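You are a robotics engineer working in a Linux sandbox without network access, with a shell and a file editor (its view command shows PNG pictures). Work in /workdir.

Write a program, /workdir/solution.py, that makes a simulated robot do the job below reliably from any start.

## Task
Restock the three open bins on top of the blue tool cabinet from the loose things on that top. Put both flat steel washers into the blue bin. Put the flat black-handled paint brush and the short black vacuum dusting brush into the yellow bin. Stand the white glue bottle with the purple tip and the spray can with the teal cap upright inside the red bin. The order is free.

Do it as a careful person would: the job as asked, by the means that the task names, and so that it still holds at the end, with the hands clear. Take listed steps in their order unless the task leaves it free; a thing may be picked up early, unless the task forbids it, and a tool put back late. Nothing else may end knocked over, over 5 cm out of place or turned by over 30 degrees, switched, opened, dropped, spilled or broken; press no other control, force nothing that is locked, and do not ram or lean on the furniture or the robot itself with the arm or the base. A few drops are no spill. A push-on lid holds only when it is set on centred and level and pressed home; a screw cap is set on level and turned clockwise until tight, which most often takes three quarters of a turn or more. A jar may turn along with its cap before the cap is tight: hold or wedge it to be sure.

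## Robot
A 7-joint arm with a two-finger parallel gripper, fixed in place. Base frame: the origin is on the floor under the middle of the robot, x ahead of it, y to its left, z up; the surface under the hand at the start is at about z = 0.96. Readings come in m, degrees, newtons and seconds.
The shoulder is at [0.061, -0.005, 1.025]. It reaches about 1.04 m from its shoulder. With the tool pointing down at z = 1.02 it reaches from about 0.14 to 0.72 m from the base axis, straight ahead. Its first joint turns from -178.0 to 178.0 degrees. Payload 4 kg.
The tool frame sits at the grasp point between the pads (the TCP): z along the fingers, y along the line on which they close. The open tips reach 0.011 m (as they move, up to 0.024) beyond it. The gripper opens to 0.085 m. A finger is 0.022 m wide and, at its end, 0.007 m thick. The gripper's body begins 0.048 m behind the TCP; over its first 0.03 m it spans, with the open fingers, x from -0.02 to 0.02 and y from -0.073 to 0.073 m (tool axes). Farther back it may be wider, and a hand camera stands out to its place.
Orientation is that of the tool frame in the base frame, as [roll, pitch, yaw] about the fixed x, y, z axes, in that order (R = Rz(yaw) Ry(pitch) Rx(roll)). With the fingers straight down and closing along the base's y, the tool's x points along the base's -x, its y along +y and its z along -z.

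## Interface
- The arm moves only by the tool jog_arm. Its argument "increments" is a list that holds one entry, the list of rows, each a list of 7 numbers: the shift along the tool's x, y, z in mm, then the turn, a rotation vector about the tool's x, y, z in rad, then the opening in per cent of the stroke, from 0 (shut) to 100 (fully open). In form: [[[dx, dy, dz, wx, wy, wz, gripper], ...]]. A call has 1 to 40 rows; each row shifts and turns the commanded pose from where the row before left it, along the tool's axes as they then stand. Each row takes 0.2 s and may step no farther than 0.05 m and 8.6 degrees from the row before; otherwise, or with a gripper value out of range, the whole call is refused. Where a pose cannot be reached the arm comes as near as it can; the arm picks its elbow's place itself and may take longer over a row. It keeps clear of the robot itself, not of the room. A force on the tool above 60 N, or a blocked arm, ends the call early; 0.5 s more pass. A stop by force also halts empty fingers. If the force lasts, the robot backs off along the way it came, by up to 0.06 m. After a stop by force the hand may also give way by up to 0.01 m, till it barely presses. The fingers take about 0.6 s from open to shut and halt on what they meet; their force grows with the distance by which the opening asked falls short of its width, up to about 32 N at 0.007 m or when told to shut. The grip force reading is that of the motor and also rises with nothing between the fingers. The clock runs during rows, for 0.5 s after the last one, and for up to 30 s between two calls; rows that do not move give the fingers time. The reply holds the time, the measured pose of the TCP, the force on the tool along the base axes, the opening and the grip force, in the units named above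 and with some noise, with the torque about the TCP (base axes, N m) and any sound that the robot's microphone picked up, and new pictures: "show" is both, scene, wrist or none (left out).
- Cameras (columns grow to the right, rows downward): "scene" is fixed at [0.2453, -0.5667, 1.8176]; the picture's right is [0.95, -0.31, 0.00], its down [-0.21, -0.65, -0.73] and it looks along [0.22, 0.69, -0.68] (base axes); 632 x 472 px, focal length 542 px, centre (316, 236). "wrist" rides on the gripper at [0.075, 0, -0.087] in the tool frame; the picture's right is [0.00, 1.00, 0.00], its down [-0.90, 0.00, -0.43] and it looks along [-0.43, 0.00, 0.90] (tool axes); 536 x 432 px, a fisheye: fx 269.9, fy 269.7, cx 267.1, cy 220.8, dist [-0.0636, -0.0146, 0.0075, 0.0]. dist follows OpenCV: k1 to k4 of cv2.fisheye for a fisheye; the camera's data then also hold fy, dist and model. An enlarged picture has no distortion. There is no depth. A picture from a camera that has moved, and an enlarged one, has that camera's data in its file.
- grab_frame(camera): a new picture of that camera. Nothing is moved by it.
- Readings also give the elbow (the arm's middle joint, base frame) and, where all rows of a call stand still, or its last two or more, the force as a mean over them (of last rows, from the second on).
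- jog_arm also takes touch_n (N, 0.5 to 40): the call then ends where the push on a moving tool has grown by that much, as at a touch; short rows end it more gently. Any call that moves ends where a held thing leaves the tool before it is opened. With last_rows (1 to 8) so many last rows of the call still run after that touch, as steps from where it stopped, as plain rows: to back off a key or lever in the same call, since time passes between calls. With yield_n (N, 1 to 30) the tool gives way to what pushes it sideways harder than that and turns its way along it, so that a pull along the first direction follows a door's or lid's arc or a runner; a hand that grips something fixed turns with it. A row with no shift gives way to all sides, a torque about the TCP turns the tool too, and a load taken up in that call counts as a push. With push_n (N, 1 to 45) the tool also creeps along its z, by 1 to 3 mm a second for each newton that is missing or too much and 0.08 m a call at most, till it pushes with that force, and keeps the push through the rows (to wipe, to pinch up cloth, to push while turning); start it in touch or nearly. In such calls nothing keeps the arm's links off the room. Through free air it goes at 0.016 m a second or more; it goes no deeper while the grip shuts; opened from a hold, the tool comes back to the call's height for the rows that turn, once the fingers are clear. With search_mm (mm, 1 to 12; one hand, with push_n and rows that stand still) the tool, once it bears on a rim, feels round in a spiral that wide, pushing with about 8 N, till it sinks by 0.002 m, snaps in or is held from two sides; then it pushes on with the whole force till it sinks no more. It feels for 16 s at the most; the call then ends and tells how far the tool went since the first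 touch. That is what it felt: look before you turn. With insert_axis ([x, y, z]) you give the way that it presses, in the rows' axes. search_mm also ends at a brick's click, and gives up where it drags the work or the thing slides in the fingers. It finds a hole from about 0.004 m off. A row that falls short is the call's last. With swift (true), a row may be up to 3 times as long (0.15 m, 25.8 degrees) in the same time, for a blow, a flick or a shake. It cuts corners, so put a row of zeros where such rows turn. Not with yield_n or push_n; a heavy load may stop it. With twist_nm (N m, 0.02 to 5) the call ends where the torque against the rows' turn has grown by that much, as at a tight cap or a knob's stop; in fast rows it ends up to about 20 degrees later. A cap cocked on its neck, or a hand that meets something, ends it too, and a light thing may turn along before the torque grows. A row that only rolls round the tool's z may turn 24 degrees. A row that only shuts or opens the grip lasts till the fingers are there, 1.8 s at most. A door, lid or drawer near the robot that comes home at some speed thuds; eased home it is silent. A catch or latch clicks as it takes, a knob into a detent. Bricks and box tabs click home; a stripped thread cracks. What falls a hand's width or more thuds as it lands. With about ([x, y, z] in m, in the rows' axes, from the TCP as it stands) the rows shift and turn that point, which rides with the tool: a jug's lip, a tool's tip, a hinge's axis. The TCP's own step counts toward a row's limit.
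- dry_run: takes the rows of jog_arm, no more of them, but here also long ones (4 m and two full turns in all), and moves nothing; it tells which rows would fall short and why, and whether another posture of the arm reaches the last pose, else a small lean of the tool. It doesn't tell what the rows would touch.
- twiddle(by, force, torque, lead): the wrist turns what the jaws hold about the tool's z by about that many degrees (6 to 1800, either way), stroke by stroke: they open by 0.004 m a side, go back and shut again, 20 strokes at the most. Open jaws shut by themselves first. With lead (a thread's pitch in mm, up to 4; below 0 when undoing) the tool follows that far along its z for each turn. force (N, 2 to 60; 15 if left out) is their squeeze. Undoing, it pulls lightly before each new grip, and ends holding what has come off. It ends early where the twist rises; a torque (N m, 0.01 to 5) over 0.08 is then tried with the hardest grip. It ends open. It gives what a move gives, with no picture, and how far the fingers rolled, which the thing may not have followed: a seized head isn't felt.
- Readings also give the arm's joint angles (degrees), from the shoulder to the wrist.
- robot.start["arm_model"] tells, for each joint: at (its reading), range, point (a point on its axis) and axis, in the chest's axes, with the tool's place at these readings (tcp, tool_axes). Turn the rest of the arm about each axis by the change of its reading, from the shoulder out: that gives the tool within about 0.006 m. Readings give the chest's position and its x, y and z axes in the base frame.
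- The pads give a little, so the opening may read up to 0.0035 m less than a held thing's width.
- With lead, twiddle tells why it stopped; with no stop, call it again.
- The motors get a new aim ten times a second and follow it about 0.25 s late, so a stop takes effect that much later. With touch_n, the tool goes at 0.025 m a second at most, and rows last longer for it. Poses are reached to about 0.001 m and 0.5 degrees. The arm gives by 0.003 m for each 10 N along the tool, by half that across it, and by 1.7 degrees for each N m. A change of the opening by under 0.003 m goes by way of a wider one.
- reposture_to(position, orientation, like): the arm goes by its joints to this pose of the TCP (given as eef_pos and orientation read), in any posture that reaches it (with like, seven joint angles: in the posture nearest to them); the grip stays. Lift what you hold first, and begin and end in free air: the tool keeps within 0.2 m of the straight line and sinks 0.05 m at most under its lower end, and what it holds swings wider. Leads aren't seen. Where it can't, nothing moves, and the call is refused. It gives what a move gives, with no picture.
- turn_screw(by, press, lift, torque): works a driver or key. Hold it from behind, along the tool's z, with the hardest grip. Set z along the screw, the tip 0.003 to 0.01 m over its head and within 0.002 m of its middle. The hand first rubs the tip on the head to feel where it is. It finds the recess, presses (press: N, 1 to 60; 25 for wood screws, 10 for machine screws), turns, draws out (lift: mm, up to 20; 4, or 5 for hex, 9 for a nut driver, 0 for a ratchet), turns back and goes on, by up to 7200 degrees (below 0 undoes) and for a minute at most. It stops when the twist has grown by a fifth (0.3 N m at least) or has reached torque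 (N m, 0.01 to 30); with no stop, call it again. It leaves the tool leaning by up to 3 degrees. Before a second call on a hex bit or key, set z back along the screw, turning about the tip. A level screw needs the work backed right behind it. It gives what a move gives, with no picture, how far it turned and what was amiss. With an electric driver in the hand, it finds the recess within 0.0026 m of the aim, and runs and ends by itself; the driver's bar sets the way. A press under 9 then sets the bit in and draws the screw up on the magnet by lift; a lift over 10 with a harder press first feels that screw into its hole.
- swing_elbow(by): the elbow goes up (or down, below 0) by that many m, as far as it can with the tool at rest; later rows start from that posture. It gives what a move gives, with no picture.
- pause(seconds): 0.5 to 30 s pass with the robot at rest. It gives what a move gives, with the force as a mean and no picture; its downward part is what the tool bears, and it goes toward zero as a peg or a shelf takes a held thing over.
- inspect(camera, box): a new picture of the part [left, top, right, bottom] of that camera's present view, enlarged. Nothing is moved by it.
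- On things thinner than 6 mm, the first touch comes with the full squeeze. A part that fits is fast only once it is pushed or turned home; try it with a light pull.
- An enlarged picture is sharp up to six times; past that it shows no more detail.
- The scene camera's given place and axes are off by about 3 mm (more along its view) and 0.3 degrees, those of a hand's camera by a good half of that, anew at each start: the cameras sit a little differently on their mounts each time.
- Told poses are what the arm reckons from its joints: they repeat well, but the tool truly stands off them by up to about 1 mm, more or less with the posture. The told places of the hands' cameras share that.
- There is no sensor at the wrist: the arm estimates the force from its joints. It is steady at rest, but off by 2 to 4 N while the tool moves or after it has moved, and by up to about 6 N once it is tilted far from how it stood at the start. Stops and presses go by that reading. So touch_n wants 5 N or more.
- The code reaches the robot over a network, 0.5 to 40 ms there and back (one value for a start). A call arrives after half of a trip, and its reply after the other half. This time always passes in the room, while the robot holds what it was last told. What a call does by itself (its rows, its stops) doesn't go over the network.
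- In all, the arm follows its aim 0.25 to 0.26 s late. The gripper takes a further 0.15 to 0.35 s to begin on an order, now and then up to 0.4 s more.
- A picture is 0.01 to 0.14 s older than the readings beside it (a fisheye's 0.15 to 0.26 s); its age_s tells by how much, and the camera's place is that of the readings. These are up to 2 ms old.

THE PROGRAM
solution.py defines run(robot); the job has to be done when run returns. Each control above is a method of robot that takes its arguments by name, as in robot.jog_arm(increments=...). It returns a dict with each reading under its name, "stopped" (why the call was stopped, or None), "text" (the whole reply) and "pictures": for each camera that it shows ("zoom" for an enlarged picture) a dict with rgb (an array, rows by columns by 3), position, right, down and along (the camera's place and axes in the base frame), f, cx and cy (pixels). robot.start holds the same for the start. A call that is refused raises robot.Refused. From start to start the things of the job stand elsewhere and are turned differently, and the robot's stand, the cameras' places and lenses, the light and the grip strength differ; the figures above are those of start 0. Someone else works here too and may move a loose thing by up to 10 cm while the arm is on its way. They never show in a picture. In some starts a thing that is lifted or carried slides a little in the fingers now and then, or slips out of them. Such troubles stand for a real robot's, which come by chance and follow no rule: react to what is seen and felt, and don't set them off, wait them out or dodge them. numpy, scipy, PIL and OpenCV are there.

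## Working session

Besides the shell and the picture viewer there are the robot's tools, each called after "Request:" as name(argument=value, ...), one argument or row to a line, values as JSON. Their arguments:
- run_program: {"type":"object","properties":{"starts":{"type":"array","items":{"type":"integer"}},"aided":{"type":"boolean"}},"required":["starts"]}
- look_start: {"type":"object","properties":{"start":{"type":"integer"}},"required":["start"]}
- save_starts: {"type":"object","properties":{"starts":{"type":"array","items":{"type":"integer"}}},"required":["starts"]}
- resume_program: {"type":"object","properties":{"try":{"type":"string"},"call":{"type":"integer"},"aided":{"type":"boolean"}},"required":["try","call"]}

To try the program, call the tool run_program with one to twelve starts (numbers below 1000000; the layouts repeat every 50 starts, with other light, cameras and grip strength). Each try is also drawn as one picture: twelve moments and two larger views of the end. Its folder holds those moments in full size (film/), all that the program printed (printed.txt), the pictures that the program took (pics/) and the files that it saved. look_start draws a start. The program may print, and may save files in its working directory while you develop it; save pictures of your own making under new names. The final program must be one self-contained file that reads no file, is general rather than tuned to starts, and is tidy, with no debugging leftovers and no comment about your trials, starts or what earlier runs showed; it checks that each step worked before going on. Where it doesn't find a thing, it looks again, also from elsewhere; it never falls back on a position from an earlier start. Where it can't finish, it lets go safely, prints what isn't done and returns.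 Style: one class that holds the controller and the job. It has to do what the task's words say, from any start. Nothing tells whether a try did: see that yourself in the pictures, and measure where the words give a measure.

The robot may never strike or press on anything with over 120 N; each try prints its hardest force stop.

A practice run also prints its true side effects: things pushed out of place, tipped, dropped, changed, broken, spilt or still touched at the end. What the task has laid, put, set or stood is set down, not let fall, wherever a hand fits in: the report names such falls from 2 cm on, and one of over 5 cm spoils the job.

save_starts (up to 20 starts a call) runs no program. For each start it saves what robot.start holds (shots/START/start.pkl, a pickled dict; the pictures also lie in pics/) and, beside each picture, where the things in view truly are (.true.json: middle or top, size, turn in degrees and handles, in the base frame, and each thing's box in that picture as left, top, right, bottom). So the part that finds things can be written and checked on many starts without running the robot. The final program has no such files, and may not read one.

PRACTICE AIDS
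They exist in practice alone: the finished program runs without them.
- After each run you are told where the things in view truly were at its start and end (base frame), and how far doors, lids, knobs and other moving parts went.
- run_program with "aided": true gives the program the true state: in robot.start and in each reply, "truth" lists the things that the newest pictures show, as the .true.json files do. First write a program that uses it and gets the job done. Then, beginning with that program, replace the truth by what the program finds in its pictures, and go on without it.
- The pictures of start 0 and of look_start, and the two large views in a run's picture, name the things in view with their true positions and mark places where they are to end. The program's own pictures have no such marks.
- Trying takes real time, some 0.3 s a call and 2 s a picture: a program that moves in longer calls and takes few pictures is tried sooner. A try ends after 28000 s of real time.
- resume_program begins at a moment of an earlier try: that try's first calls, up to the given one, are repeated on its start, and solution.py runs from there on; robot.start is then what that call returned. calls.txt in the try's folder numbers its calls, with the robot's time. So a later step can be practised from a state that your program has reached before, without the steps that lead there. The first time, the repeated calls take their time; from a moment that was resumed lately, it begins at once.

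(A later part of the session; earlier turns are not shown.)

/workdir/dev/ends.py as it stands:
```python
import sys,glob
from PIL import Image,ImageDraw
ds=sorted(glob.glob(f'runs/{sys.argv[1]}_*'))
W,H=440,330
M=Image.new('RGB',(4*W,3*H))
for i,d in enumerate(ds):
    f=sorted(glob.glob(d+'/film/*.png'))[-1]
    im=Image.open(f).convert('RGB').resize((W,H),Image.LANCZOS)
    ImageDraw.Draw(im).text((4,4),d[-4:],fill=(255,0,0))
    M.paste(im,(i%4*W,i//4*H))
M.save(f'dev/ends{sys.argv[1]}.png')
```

```bash
cd /workdir && cp solution.py dev/final_v7.py && rm -rf dev/src_v7 && cp -r src dev/src_v7 && wc -l solution.py && awk 'length>100' solution.py | wc -l && grep -n "note(" solution.py | head; python3 -c "import ast;ast.parse(open('solution.py').read());print('ok')"; diff dev/final_v6.py solution.py
```

```text
1543 solution.py
0
ok
376a377,384
> def silhouette(view, colour, base):
>     """The pixels that a bin at a place covers."""
>     drawn = np.zeros(view["hidden"].shape, np.uint8)
>     for part in coloured_parts(colour)[colour]:
>         draw_hull(drawn, view, apply(base, part))
>     return drawn > 0
> 
> 
454c462,463
<         self.homes = {}                                     # where the bins stood at first
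---
>         self.homes = {}                                     # where the bins belong
>         self.verges = {}                                    # the fixed camera's pixels round them
854c863
<         """Note just where a bin is, and which way round, by its silhouette in the first view."""
---
>         """Note just where a bin is, and which way round, by its silhouette in the hand's view."""
856,859c865,866
<             drawn = np.zeros(view["hidden"].shape, np.uint8)
<             for part in coloured_parts(colour)[colour]:
<                 draw_hull(drawn, view, apply(fit.base, part))
<             return np.sum((drawn != colour_mask(view, colour)) & ~view["hidden"])
---
>             wrong = silhouette(view, colour, fit.base) != colour_mask(view, colour)
>             return np.sum(wrong & ~view["hidden"])
863c870
<                     for angle in (0, np.pi) for span in (0.015, 0.04)]
---
>                     for angle in (0, np.pi) for span in (0.015, 0.04, 0.11)]
866c873
<         view = views[0]
---
>         view, scene = views
873a881,891
>         shape = silhouette(scene, colour, seen.base)
>         taken = shape | colour_mask(scene, colour) | scene["hidden"]
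>         self.verges[colour] = grow(shape, 25) & ~grow(taken, 3)
> 
>     def check_bins(self):
>         """Stop if a bin's colour has spread beside it: someone has given it a new place."""
>         scene = self.glance("scene")
>         for colour, verge in self.verges.items():
>             if np.sum(verge & colour_mask(scene, colour) & ~scene["hidden"]) > 300:
>                 self.homes.pop(colour, None)
>                 raise RuntimeError(f"the {colour} bin has been moved")
911,912c929,933
<     def is_unchanged(self, thing):
<         """Whether a thing and the tall ones round it are seen to be still where they were."""
---
>     def is_unchanged(self, thing, doubts):
>         """Whether a thing and the tall ones round it are seen to be still where they were.
> 
>         From close by it may be half hidden, so less is asked after doubts that proved wrong.
>         """
915,916c936,940
<         return (seen and apart(seen.base, thing.base) < 0.012
<                 and np.allclose(before, [other.base for other in self.things]))
---
>         if not np.allclose(before, [other.base for other in self.things]):
>             return doubts > 1
>         if doubts:
>             return doubts > 1 or not seen or aside(seen.base, thing.base) < 0.02
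>         return seen and apart(seen.base, thing.base) < 0.012
1245a1270,1275
>     def hover(self, goal, opening):
>         """Bring the fingers, so far open, to a little before a pose."""
>         self.set_fingers(opening)
>         self.travel(goal @ shift(z=-HOVER))
>         self.check_bins()
> 
1272,1273c1302,1303
<         doubted = False
<         for attempt in range(8):
---
>         doubts = 0
>         for attempt in range(9):
1278c1308
<             trusted = doubted and apart(seen.base, thing.base) < 0.008
---
>             doubts = doubts if apart(seen.base, thing.base) < 0.008 else 0
1280c1310
<             thing.base, thing.rest, doubted = seen.base, seen.rest, False
---
>             thing.base, thing.rest = seen.base, seen.rest
1301,1303c1331,1332
<             self.set_fingers(JOB[thing.kind].come)
<             self.travel(goal @ shift(z=-HOVER))
<             if ((trusted or self.is_unchanged(thing))
---
>             self.hover(goal, JOB[thing.kind].come)
>             if (self.is_unchanged(thing, doubts)
1305c1334
<                     and (trusted or self.is_unchanged(thing))):
---
>                     and self.is_unchanged(thing, doubts)):
1308c1337
<             doubted = True
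---
>             doubts += 1
1324,1325c1353
<         self.set_fingers(opening)
<         self.travel(poses[0] @ shift(z=-HOVER))
---
>         self.hover(poses[0], opening)
1340,1341c1368
<         self.set_fingers(AJAR)
<         self.travel(touch @ shift(z=-HOVER))
---
>         self.hover(touch, AJAR)
1384a1412
>         self.check_bins()
1465,1466c1493
<         self.set_fingers(opening)
<         self.travel(way[0] @ shift(z=-HOVER))
---
>         self.hover(way[0], opening)
```

Request:
run_program(
  starts=[2084,2085,2086,2087,2088,2089,2090,2091,2092,2093,2094,2095],
)

```text
start 2084: the program ran to its end; ended at 425 s after 259 calls; force stops 0; side effects: none; picture: runs/083_start2084/film.png
truly, at the start (base frame, m): washer middle [0.531, 0.092, 0.961], turned 89.0 degrees; parts bin middle [0.757, 0.03, 1.022], turned -90.0 degrees; washer middle [0.546, 0.057, 0.961], turned -15.0 degrees; black-handled paint brush middle [0.631, 0.15, 0.966], turned -90.0 degrees; parts bin middle [0.757, 0.25, 1.022], turned -90.0 degrees; black dusting brush attachment middle [0.558, 0.252, 0.979], turned -87.0 degrees; glue bottle middle [0.573, -0.1, 1.047], turned 141.0 degrees; contact cleaner can middle [0.61, -0.21, 1.041], turned 114.0 degrees
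truly, at the end (base frame, m): washer middle [0.714, 0.056, 0.965], turned -176.0 degrees; parts bin middle [0.757, 0.03, 1.022], turned -90.0 degrees; washer middle [0.783, 0.015, 0.965], turned 51.0 degrees; black-handled paint brush middle [0.758, 0.267, 0.97], turned -71.0 degrees; parts bin middle [0.755, 0.252, 1.022], turned -90.0 degrees; black dusting brush attachment middle [0.77, 0.254, 0.994], turned -50.0 degrees; glue bottle middle [0.734, -0.126, 1.051], turned -170.0 degrees; contact cleaner can middle [0.759, -0.229, 1.045], turned 81.0 degrees; lid middle [0.759, -0.229, 1.117], turned 81.0 degrees; parts bin middle [0.749, -0.183, 1.022], turned 177.0 degrees; top tool cabinet drawer middle [0.558, 0.03, 0.841], slid to 0.0 (shut 0.0, open 0.375)
truly, parts that move: top tool cabinet drawer slides from 0 (shut) to 375 (open) mm: 0 at the start, 0 to 0 on the way, 0 at the end; second tool cabinet drawer slides from 0 (shut) to 375 (open) mm: 0 at the start, 0 to 0 on the way, 0 at the end; third tool cabinet drawer slides from 0 (shut) to 375 (open) mm: 0 at the start, 0 to 0 on the way, 0 at the end

start 2085: the program ran to its end; ended at 348 s after 216 calls; force stops 0; side effects: none; picture: runs/083_start2085/film.png
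truly, at the start (base frame, m): washer middle [0.51, 0.144, 0.961], turned -45.0 degrees; parts bin middle [0.704, -0.033, 1.022], turned -84.0 degrees; washer middle [0.477, 0.034, 0.961], turned 168.0 degrees; black-handled paint brush middle [0.631, 0.1, 0.966], turned -90.0 degrees; parts bin middle [0.757, 0.2, 1.022], turned -90.0 degrees; black dusting brush attachment middle [0.558, 0.202, 0.979], turned -87.0 degrees; glue bottle middle [0.518, -0.058, 1.047], turned 0.0 degrees; parts bin top [0.757, -0.24, 0.964], turned -90.0 degrees; contact cleaner can middle [0.574, -0.3, 1.041], turned -79.0 degrees
truly, at the end (base frame, m): washer middle [0.652, -0.04, 0.965], turned -49.0 degrees; parts bin middle [0.704, -0.033, 1.022], turned -84.0 degrees; washer middle [0.735, -0.021, 0.965], turned -160.0 degrees; black-handled paint brush middle [0.759, 0.201, 0.97], turned -89.0 degrees; parts bin middle [0.757, 0.2, 1.022], turned -90.0 degrees; black dusting brush attachment middle [0.757, 0.222, 0.994], turned -58.0 degrees; glue bottle middle [0.701, -0.227, 1.051], turned 47.0 degrees; parts bin top [0.757, -0.24, 0.964], turned -90.0 degrees; contact cleaner can middle [0.805, -0.239, 1.045], turned -60.0 degrees; lid middle [0.805, -0.239, 1.117], turned -60.0 degrees; top tool cabinet drawer middle [0.558, -0.02, 0.841], slid to 0.0 (shut 0.0, open 0.375); parts bin middle [0.757, -0.24, 1.022], turned -90.0 degrees
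truly, parts that move: top tool cabinet drawer slides from 0 (shut) to 375 (open) mm: 0 at the start, 0 to 0 on the way, 0 at the end; second tool cabinet drawer slides from 0 (shut) to 375 (open) mm: 0 at the start, 0 to 0 on the way, 0 at the end

start 2086: the program ran to its end; ended at 381 s after 231 calls; force stops 0; side effects: none; picture: runs/083_start2086/film.png
truly, at the start (base frame, m): washer middle [0.462, -0.017, 0.961], turned 27.0 degrees; parts bin middle [0.757, 0.03, 1.022], turned -90.0 degrees; washer middle [0.61, -0.07, 0.961], turned 13.0 degrees; black-handled paint brush middle [0.58, 0.093, 0.966], turned 173.0 degrees; parts bin middle [0.757, 0.25, 1.022], turned -90.0 degrees; black dusting brush attachment middle [0.558, 0.252, 0.979], turned -87.0 degrees; glue bottle middle [0.528, -0.089, 1.047], turned 26.0 degrees; parts bin top [0.757, -0.19, 0.964], turned -90.0 degrees; contact cleaner can middle [0.524, -0.209, 1.041], turned 18.0 degrees; lid middle [0.524, -0.209, 1.113], turned 18.0 degrees
truly, at the end (base frame, m): washer middle [0.726, 0.052, 0.965], turned 134.0 degrees; parts bin middle [0.757, 0.03, 1.022], turned -90.0 degrees; washer middle [0.785, 0.015, 0.965], turned -24.0 degrees; black-handled paint brush middle [0.739, 0.266, 0.97], turned -75.0 degrees; parts bin middle [0.757, 0.25, 1.022], turned -90.0 degrees; black dusting brush attachment middle [0.774, 0.249, 0.989], turned -71.0 degrees; glue bottle middle [0.7, -0.177, 1.051], turned 35.0 degrees; contact cleaner can middle [0.806, -0.19, 1.045], turned 28.0 degrees; lid middle [0.806, -0.19, 1.117], turned 28.0 degrees; toothbrush middle [0.755, 0.208, 0.972], turned 0.0 degrees; top tool cabinet drawer middle [0.558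, 0.03, 0.841], slid to 0.0 (shut 0.0, open 0.375); parts bin middle [0.757, -0.19, 1.022], turned -90.0 degrees
truly, parts that move: top tool cabinet drawer slides from 0 (shut) to 375 (open) mm: 0 at the start, 0 to 0 on the way, 0 at the end; second tool cabinet drawer slides from 0 (shut) to 375 (open) mm: 0 at the start, 0 to 0 on the way, 0 at the end; third tool cabinet drawer slides from 0 (shut) to 375 (open) mm: 0 at the start, 0 to 0 on the way, 0 at the end

start 2087: the program ran to its end; ended at 445 s after 279 calls; force stops 0; side effects: none; picture: runs/083_start2087/film.png
truly, at the start (base frame, m): washer middle [0.463, -0.041, 0.961], turned 82.0 degrees; parts bin middle [0.652, -0.004, 1.022], turned -99.0 degrees; washer middle [0.448, -0.151, 0.961], turned -143.0 degrees; black-handled paint brush middle [0.581, 0.15, 0.966], turned -90.0 degrees; parts bin middle [0.707, 0.25, 1.022], turned -90.0 degrees; black dusting brush attachment middle [0.508, 0.252, 0.979], turned -87.0 degrees; glue bottle middle [0.539, -0.249, 1.047], turned 92.0 degrees; parts bin top [0.707, -0.19, 0.964], turned -90.0 degrees; contact cleaner can middle [0.452, -0.261, 1.041], turned 166.0 degrees; lid middle [0.452, -0.261, 1.113], turned 166.0 degrees
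truly, at the end (base frame, m): washer middle [0.607, -0.015, 0.965], turned -92.0 degrees; parts bin middle [0.653, -0.004, 1.022], turned -99.0 degrees; washer middle [0.67, 0.02, 0.965], turned 44.0 degrees; black-handled paint brush middle [0.711, 0.247, 0.97], turned -91.0 degrees; parts bin middle [0.707, 0.251, 1.022], turned -90.0 degrees; black dusting brush attachment middle [0.742, 0.246, 0.993], turned -57.0 degrees; glue bottle middle [0.651, -0.175, 1.051], turned 122.0 degrees; parts bin top [0.707, -0.19, 0.964], turned -90.0 degrees; contact cleaner can middle [0.751, -0.195, 1.045], turned 140.0 degrees; lid middle [0.751, -0.195, 1.117], turned 140.0 degrees; toothbrush middle [0.705, 0.209, 0.972], turned 0.0 degrees; top tool cabinet drawer middle [0.508, 0.03, 0.841], slid to 0.0 (shut 0.0, open 0.375); parts bin middle [0.707, -0.19, 1.022], turned -90.0 degrees
truly, parts that move: top tool cabinet drawer slides from 0 (shut) to 375 (open) mm: 0 at the start, 0 to 0 on the way, 0 at the end; second tool cabinet drawer slides from 0 (shut) to 375 (open) mm: 0 at the start, 0 to 0 on the way, 0 at the end; third tool cabinet drawer slides from 0 (shut) to 375 (open) mm: 0 at the start, 0 to 0 on the way, 0 at the end
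Looking again: the washer slipped out of the fingers.
Looking again: the arm did not get where it was sent.

start 2088: the program ran to its end; ended at 379 s after 228 calls; force stops 0; side effects: none; picture: runs/083_start2088/film.png
truly, at the start (base frame, m): washer middle [0.417, 0.288, 0.961], turned -28.0 degrees; parts bin middle [0.707, 0.03, 1.022], turned -90.0 degrees; washer middle [0.469, -0.034, 0.961], turned 78.0 degrees; black-handled paint brush middle [0.517, 0.103, 0.966], turned -180.0 degrees; parts bin middle [0.707, 0.25, 1.022], turned -90.0 degrees; black dusting brush attachment middle [0.508, 0.252, 0.979], turned -87.0 degrees; glue bottle middle [0.456, -0.146, 1.047], turned -142.0 degrees; parts bin top [0.651, -0.18, 0.964], turned 107.0 degrees; contact cleaner can middle [0.467, -0.23, 1.041], turned -90.0 degrees; lid middle [0.467, -0.23, 1.113], turned -90.0 degrees; parts bin middle [0.651, -0.18, 1.022], turned 107.0 degrees
truly, at the end (base frame, m): washer middle [0.652, 0.041, 0.965], turned 17.0 degrees; parts bin middle [0.707, 0.03, 1.022], turned -90.0 degrees; washer middle [0.738, 0.039, 0.965], turned 70.0 degrees; black-handled paint brush middle [0.691, 0.263, 0.97], turned -69.0 degrees; parts bin middle [0.707, 0.25, 1.022], turned -90.0 degrees; black dusting brush attachment middle [0.728, 0.254, 0.992], turned -44.0 degrees; glue bottle middle [0.598, -0.179, 1.051], turned -180.0 degrees; parts bin top [0.651, -0.18, 0.964], turned 107.0 degrees; contact cleaner can middle [0.702, -0.167, 1.045], turned -140.0 degrees; lid middle [0.702, -0.167, 1.117], turned -140.0 degrees; parts bin middle [0.651, -0.18, 1.022], turned 107.0 degrees; top tool cabinet drawer middle [0.508, 0.03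, 0.841], slid to 0.0 (shut 0.0, open 0.375)
truly, parts that move: top tool cabinet drawer slides from 0 (shut) to 375 (open) mm: 0 at the start, 0 to 0 on the way, 0 at the end

start 2089: the program ran to its end; ended at 400 s after 249 calls; force stops 0; side effects: none; picture: runs/083_start2089/film.png
truly, at the start (base frame, m): washer middle [0.443, 0.033, 0.961], turned 174.0 degrees; parts bin middle [0.707, 0.03, 1.022], turned -90.0 degrees; washer middle [0.521, -0.099, 0.961], turned 168.0 degrees; black-handled paint brush middle [0.581, 0.15, 0.966], turned -90.0 degrees; parts bin middle [0.707, 0.25, 1.022], turned -90.0 degrees; black dusting brush attachment middle [0.508, 0.252, 0.979], turned -87.0 degrees; glue bottle middle [0.431, -0.14, 1.047], turned 152.0 degrees; parts bin top [0.707, -0.19, 0.964], turned -90.0 degrees; contact cleaner can middle [0.432, -0.266, 1.041], turned 122.0 degrees
truly, at the end (base frame, m): washer middle [0.681, 0.001, 0.965], turned 41.0 degrees; parts bin middle [0.707, 0.03, 1.022], turned -90.0 degrees; washer middle [0.736, 0.057, 0.965], turned 120.0 degrees; black-handled paint brush middle [0.703, 0.259, 0.97], turned -69.0 degrees; parts bin middle [0.707, 0.25, 1.022], turned -90.0 degrees; black dusting brush attachment middle [0.679, 0.265, 0.987], turned -66.0 degrees; glue bottle middle [0.65, -0.176, 1.051], turned 119.0 degrees; parts bin top [0.707, -0.19, 0.964], turned -90.0 degrees; contact cleaner can middle [0.75, -0.188, 1.045], turned 118.0 degrees; lid middle [0.75, -0.188, 1.117], turned 118.0 degrees; top tool cabinet drawer middle [0.508, 0.03, 0.841], slid to 0.0 (shut 0.0, open 0.375); parts bin middle [0.707, -0.19, 1.022], turned -90.0 degrees
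truly, parts that move: top tool cabinet drawer slides from 0 (shut) to 375 (open) mm: 0 at the start, 0 to 0 on the way, 0 at the end; second tool cabinet drawer slides from 0 (shut) to 375 (open) mm: 0 at the start, 0 to 0 on the way, 0 at the end; third tool cabinet drawer slides from 0 (shut) to 375 (open) mm: 0 at the start, 0 to 0 on the way, 0 at the end

start 2090: the program ran to its end; ended at 462 s after 303 calls; force stops 0; side effects: none; picture: runs/083_start2090/film.png
truly, at the start (base frame, m): washer middle [0.483, 0.205, 0.961], turned -158.0 degrees; parts bin middle [0.657, 0.03, 1.022], turned -90.0 degrees; washer middle [0.451, 0.2, 0.961], turned -93.0 degrees; black-handled paint brush middle [0.531, 0.15, 0.966], turned -90.0 degrees; parts bin middle [0.657, 0.25, 1.022], turned -90.0 degrees; black dusting brush attachment middle [0.458, 0.252, 0.979], turned -87.0 degrees; glue bottle middle [0.405, -0.058, 1.047], turned -56.0 degrees; contact cleaner can middle [0.386, -0.22, 1.041], turned -137.0 degrees; lid middle [0.386, -0.22, 1.113], turned -137.0 degrees; parts bin middle [0.607, -0.196, 1.022], turned 77.0 degrees; top tool cabinet drawer middle [0.458, 0.03, 0.841], slid to 0.0 (shut 0.0, open 0.375)
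truly, at the end (base frame, m): washer middle [0.66, 0.001, 0.965], turned 100.0 degrees; parts bin middle [0.658, 0.03, 1.022], turned -90.0 degrees; washer middle [0.639, 0.064, 0.965], turned 59.0 degrees; black-handled paint brush middle [0.644, 0.261, 0.97], turned -69.0 degrees; parts bin middle [0.657, 0.25, 1.022], turned -90.0 degrees; black dusting brush attachment middle [0.695, 0.254, 0.992], turned -52.0 degrees; glue bottle middle [0.563, -0.169, 1.051], turned 5.0 degrees; contact cleaner can middle [0.656, -0.206, 1.045], turned -142.0 degrees; lid middle [0.656, -0.206, 1.117], turned -142.0 degrees; parts bin middle [0.607, -0.196, 1.022], turned 77.0 degrees; top tool cabinet drawer middle [0.458, 0.03, 0.841], slid to 0.0 (shut 0.0, open 0.375)
truly, parts that move: top tool cabinet drawer slides from 0 (shut) to 375 (open) mm: 0 at the start, 0 to 0 on the way, 0 at the end; second tool cabinet drawer slides from 0 (shut) to 375 (open) mm: 0 at the start, 0 to 0 on the way, 0 at the end
Looking again: the washer slipped out of the fingers.

start 2091: the program ran to its end; ended at 448 s after 252 calls; force stops 0; side effects: none; picture: runs/083_start2091/film.png
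truly, at the start (base frame, m): washer middle [0.637, -0.126, 0.961], turned -97.0 degrees; parts bin middle [0.757, -0.02, 1.022], turned -90.0 degrees; washer middle [0.597, -0.253, 0.961], turned 159.0 degrees; black-handled paint brush middle [0.535, 0.125, 0.966], turned -73.0 degrees; parts bin middle [0.742, 0.191, 1.022], turned 178.0 degrees; black dusting brush attachment middle [0.558, 0.202, 0.979], turned -87.0 degrees; glue bottle middle [0.527, -0.211, 1.047], turned 178.0 degrees; parts bin top [0.757, -0.24, 0.964], turned -90.0 degrees; contact cleaner can middle [0.516, -0.131, 1.041], turned 112.0 degrees; lid middle [0.516, -0.131, 1.113], turned 112.0 degrees
truly, at the end (base frame, m): washer middle [0.722, -0.056, 0.965], turned -115.0 degrees; parts bin middle [0.757, -0.02, 1.022], turned -90.0 degrees; washer middle [0.784, -0.032, 0.965], turned -84.0 degrees; black-handled paint brush middle [0.777, 0.192, 0.97], turned -179.0 degrees; parts bin middle [0.738, 0.19, 1.022], turned 179.0 degrees; black dusting brush attachment middle [0.754, 0.211, 0.991], turned 29.0 degrees; glue bottle middle [0.702, -0.227, 1.051], turned -131.0 degrees; parts bin top [0.757, -0.24, 0.964], turned -90.0 degrees; contact cleaner can middle [0.803, -0.238, 1.045], turned 162.0 degrees; lid middle [0.803, -0.238, 1.117], turned 162.0 degrees; toothbrush middle [0.696, 0.193, 0.972], turned -91.0 degrees; top tool cabinet drawer middle [0.558, -0.02, 0.841], slid to 0.0 (shut 0.0, open 0.375); parts bin middle [0.757, -0.24, 1.022], turned -90.0 degrees
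truly, parts that move: top tool cabinet drawer slides from 0 (shut) to 375 (open) mm: 0 at the start, 0 to 0 on the way, 0 at the end; second tool cabinet drawer slides from 0 (shut) to 375 (open) mm: 0 at the start, 0 to 0 on the way, 0 at the end

start 2092: the program ran to its end; ended at 410 s after 281 calls; force stops 0; side effects: none; picture: runs/083_start2092/film.png
truly, at the start (base frame, m): washer middle [0.469, -0.013, 0.961], turned 12.0 degrees; parts bin middle [0.757, -0.02, 1.022], turned -90.0 degrees; washer middle [0.502, 0.058, 0.961], turned 41.0 degrees; black-handled paint brush middle [0.631, 0.1, 0.966], turned -90.0 degrees; parts bin middle [0.757, 0.2, 1.022], turned -90.0 degrees; black dusting brush attachment middle [0.558, 0.202, 0.979], turned -87.0 degrees; glue bottle middle [0.501, -0.176, 1.047], turned -166.0 degrees; parts bin top [0.757, -0.24, 0.964], turned -90.0 degrees; contact cleaner can middle [0.57, -0.288, 1.041], turned -154.0 degrees; lid middle [0.57, -0.288, 1.113], turned -154.0 degrees
truly, at the end (base frame, m): washer middle [0.726, -0.029, 0.965], turned -31.0 degrees; parts bin middle [0.757, -0.02, 1.022], turned -90.0 degrees; washer middle [0.784, -0.05, 0.965], turned -28.0 degrees; black-handled paint brush middle [0.745, 0.199, 0.97], turned -90.0 degrees; parts bin middle [0.757, 0.2, 1.022], turned -90.0 degrees; black dusting brush attachment middle [0.733, 0.228, 0.987], turned -84.0 degrees; glue bottle middle [0.702, -0.225, 1.051], turned -113.0 degrees; parts bin top [0.757, -0.24, 0.964], turned -90.0 degrees; contact cleaner can middle [0.804, -0.242, 1.045], turned -149.0 degrees; lid middle [0.804, -0.242, 1.117], turned -149.0 degrees; top tool cabinet drawer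 middle [0.558, -0.02, 0.841], slid to 0.0 (shut 0.0, open 0.375); parts bin middle [0.757, -0.24, 1.022], turned -90.0 degrees
truly, parts that move: top tool cabinet drawer slides from 0 (shut) to 375 (open) mm: 0 at the start, 0 to 0 on the way, 0 at the end; second tool cabinet drawer slides from 0 (shut) to 375 (open) mm: 0 at the start, 0 to 0 on the way, 0 at the end; third tool cabinet drawer slides from 0 (shut) to 375 (open) mm: 0 at the start, 0 to 0 on the way, 0 at the end
Looking again: the washer is not where it was.

start 2093: the program ran to its end; ended at 400 s after 242 calls; force stops 0; side effects: none; picture: runs/083_start2093/film.png
truly, at the start (base frame, m): washer middle [0.506, 0.02, 0.961], turned 72.0 degrees; parts bin middle [0.661, -0.054, 1.022], turned -82.0 degrees; washer middle [0.48, -0.094, 0.961], turned 123.0 degrees; black-handled paint brush middle [0.55, 0.082, 0.966], turned -96.0 degrees; parts bin middle [0.707, 0.2, 1.022], turned -90.0 degrees; black dusting brush attachment middle [0.508, 0.202, 0.979], turned -87.0 degrees; glue bottle middle [0.425, -0.09, 1.047], turned 125.0 degrees; parts bin top [0.639, -0.266, 0.964], turned -84.0 degrees; contact cleaner can middle [0.439, -0.269, 1.041], turned 172.0 degrees
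truly, at the end (base frame, m): washer middle [0.633, -0.091, 0.965], turned 71.0 degrees; parts bin middle [0.661, -0.054, 1.022], turned -82.0 degrees; washer middle [0.69, -0.039, 0.965], turned 165.0 degrees; black-handled paint brush middle [0.69, 0.198, 0.97], turned -89.0 degrees; parts bin middle [0.706, 0.198, 1.022], turned -89.0 degrees; black dusting brush attachment middle [0.68, 0.219, 0.992], turned -66.0 degrees; glue bottle middle [0.584, -0.254, 1.051], turned 80.0 degrees; parts bin top [0.639, -0.266, 0.964], turned -84.0 degrees; contact cleaner can middle [0.684, -0.265, 1.045], turned 171.0 degrees; lid middle [0.684, -0.265, 1.117], turned 171.0 degrees; parts bin middle [0.639, -0.266, 1.022], turned -84.0 degrees; top tool cabinet drawer middle [0.508, -0.02, 0.841], slid to 0.0 (shut 0.0, open 0.375)
truly, parts that move: top tool cabinet drawer slides from 0 (shut) to 375 (open) mm: 0 at the start, 0 to 0 on the way, 0 at the end; second tool cabinet drawer slides from 0 (shut) to 375 (open) mm: 0 at the start, 0 to 0 on the way, 0 at the end; third tool cabinet drawer slides from 0 (shut) to 375 (open) mm: 0 at the start, 0 to 0 on the way, 0 at the end

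start 2094: the program ran to its end; ended at 364 s after 227 calls; force stops 0; side effects: none; picture: runs/083_start2094/film.png
truly, at the start (base frame, m): washer middle [0.49, 0.052, 0.961], turned -57.0 degrees; parts bin middle [0.757, -0.02, 1.022], turned -90.0 degrees; washer middle [0.49, -0.068, 0.961], turned -43.0 degrees; black-handled paint brush middle [0.631, 0.1, 0.966], turned -90.0 degrees; parts bin middle [0.757, 0.2, 1.022], turned -90.0 degrees; black dusting brush attachment middle [0.558, 0.202, 0.979], turned -87.0 degrees; glue bottle middle [0.583, -0.021, 1.047], turned -82.0 degrees; contact cleaner can middle [0.566, -0.154, 1.041], turned 146.0 degrees; lid middle [0.566, -0.154, 1.113], turned 146.0 degrees
truly, at the end (base frame, m): washer middle [0.785, 0.009, 0.965], turned -2.0 degrees; parts bin middle [0.758, -0.02, 1.022], turned -90.0 degrees; washer middle [0.723, 0.013, 0.965], turned 30.0 degrees; black-handled paint brush middle [0.756, 0.194, 0.97], turned -95.0 degrees; parts bin middle [0.757, 0.2, 1.022], turned -90.0 degrees; black dusting brush attachment middle [0.767, 0.229, 0.983], turned -66.0 degrees; glue bottle middle [0.701, -0.225, 1.051], turned -73.0 degrees; parts bin top [0.757, -0.24, 0.964], turned -90.0 degrees; contact cleaner can middle [0.801, -0.239, 1.045], turned 145.0 degrees; lid middle [0.801, -0.239, 1.117], turned 145.0 degrees; toothbrush middle [0.755, 0.158, 0.972], turned 0.0 degrees; top tool cabinet drawer middle [0.558, -0.02, 0.841], slid to 0.0 (shut 0.0, open 0.375); parts bin middle [0.757, -0.24, 1.022], turned -90.0 degrees
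truly, parts that move: top tool cabinet drawer slides from 0 (shut) to 375 (open) mm: 0 at the start, 0 to 0 on the way, 0 at the end; second tool cabinet drawer slides from 0 (shut) to 375 (open) mm: 0 at the start, 0 to 0 on the way, 0 at the end; third tool cabinet drawer slides from 0 (shut) to 375 (open) mm: 0 at the start, 0 to 0 on the way, 0 at the end

start 2095: the program ran to its end; ended at 426 s after 260 calls; force stops 0; side effects: none; picture: runs/083_start2095/film.png
truly, at the start (base frame, m): washer middle [0.43, 0.142, 0.961], turned 46.0 degrees; parts bin middle [0.707, -0.02, 1.022], turned -90.0 degrees; washer middle [0.638, -0.127, 0.961], turned 52.0 degrees; black-handled paint brush middle [0.581, 0.1, 0.966], turned -90.0 degrees; parts bin middle [0.707, 0.2, 1.022], turned -90.0 degrees; black dusting brush attachment middle [0.508, 0.202, 0.979], turned -87.0 degrees; glue bottle middle [0.503, -0.12, 1.047], turned -139.0 degrees; parts bin top [0.722, -0.257, 0.964], turned 90.0 degrees; contact cleaner can middle [0.432, -0.25, 1.041], turned 159.0 degrees; lid middle [0.432, -0.25, 1.113], turned 159.0 degrees
truly, at the end (base frame, m): washer middle [0.737, -0.05, 0.965], turned -33.0 degrees; parts bin middle [0.707, -0.02, 1.022], turned -90.0 degrees; washer middle [0.661, -0.019, 0.965], turned 11.0 degrees; black-handled paint brush middle [0.713, 0.191, 0.97], turned -87.0 degrees; parts bin middle [0.707, 0.2, 1.022], turned -90.0 degrees; black dusting brush attachment middle [0.676, 0.209, 0.99], turned -52.0 degrees; glue bottle middle [0.671, -0.242, 1.051], turned -173.0 degrees; parts bin top [0.722, -0.257, 0.964], turned 90.0 degrees; contact cleaner can middle [0.769, -0.258, 1.045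], turned -151.0 degrees; lid middle [0.769, -0.258, 1.117], turned -151.0 degrees; top tool cabinet drawer middle [0.508, -0.02, 0.841], slid to 0.0 (shut 0.0, open 0.375)
truly, parts that move: top tool cabinet drawer slides from 0 (shut) to 375 (open) mm: 0 at the start, 0 to 0 on the way, 0 at the end; second tool cabinet drawer slides from 0 (shut) to 375 (open) mm: 0 at the start, 0 to 0 on the way, 0 at the end
```

```bash
cd /workdir && python3 dev/ends.py 083; for d in runs/083_*; do echo "== $d"; cat $d/printed.txt; done; ls runs/083_start2087
```

```text
== runs/083_start2084
== runs/083_start2085
== runs/083_start2086
== runs/083_start2087
Looking again: the washer slipped out of the fingers.
Looking again: the arm did not get where it was sent.
== runs/083_start2088
== runs/083_start2089
== runs/083_start2090
Looking again: the washer slipped out of the fingers.
== runs/083_start2091
== runs/083_start2092
Looking again: the washer is not where it was.
== runs/083_start2093
== runs/083_start2094
== runs/083_start2095
calls.txt
film
film.png
pics
printed.txt
solution.py
```

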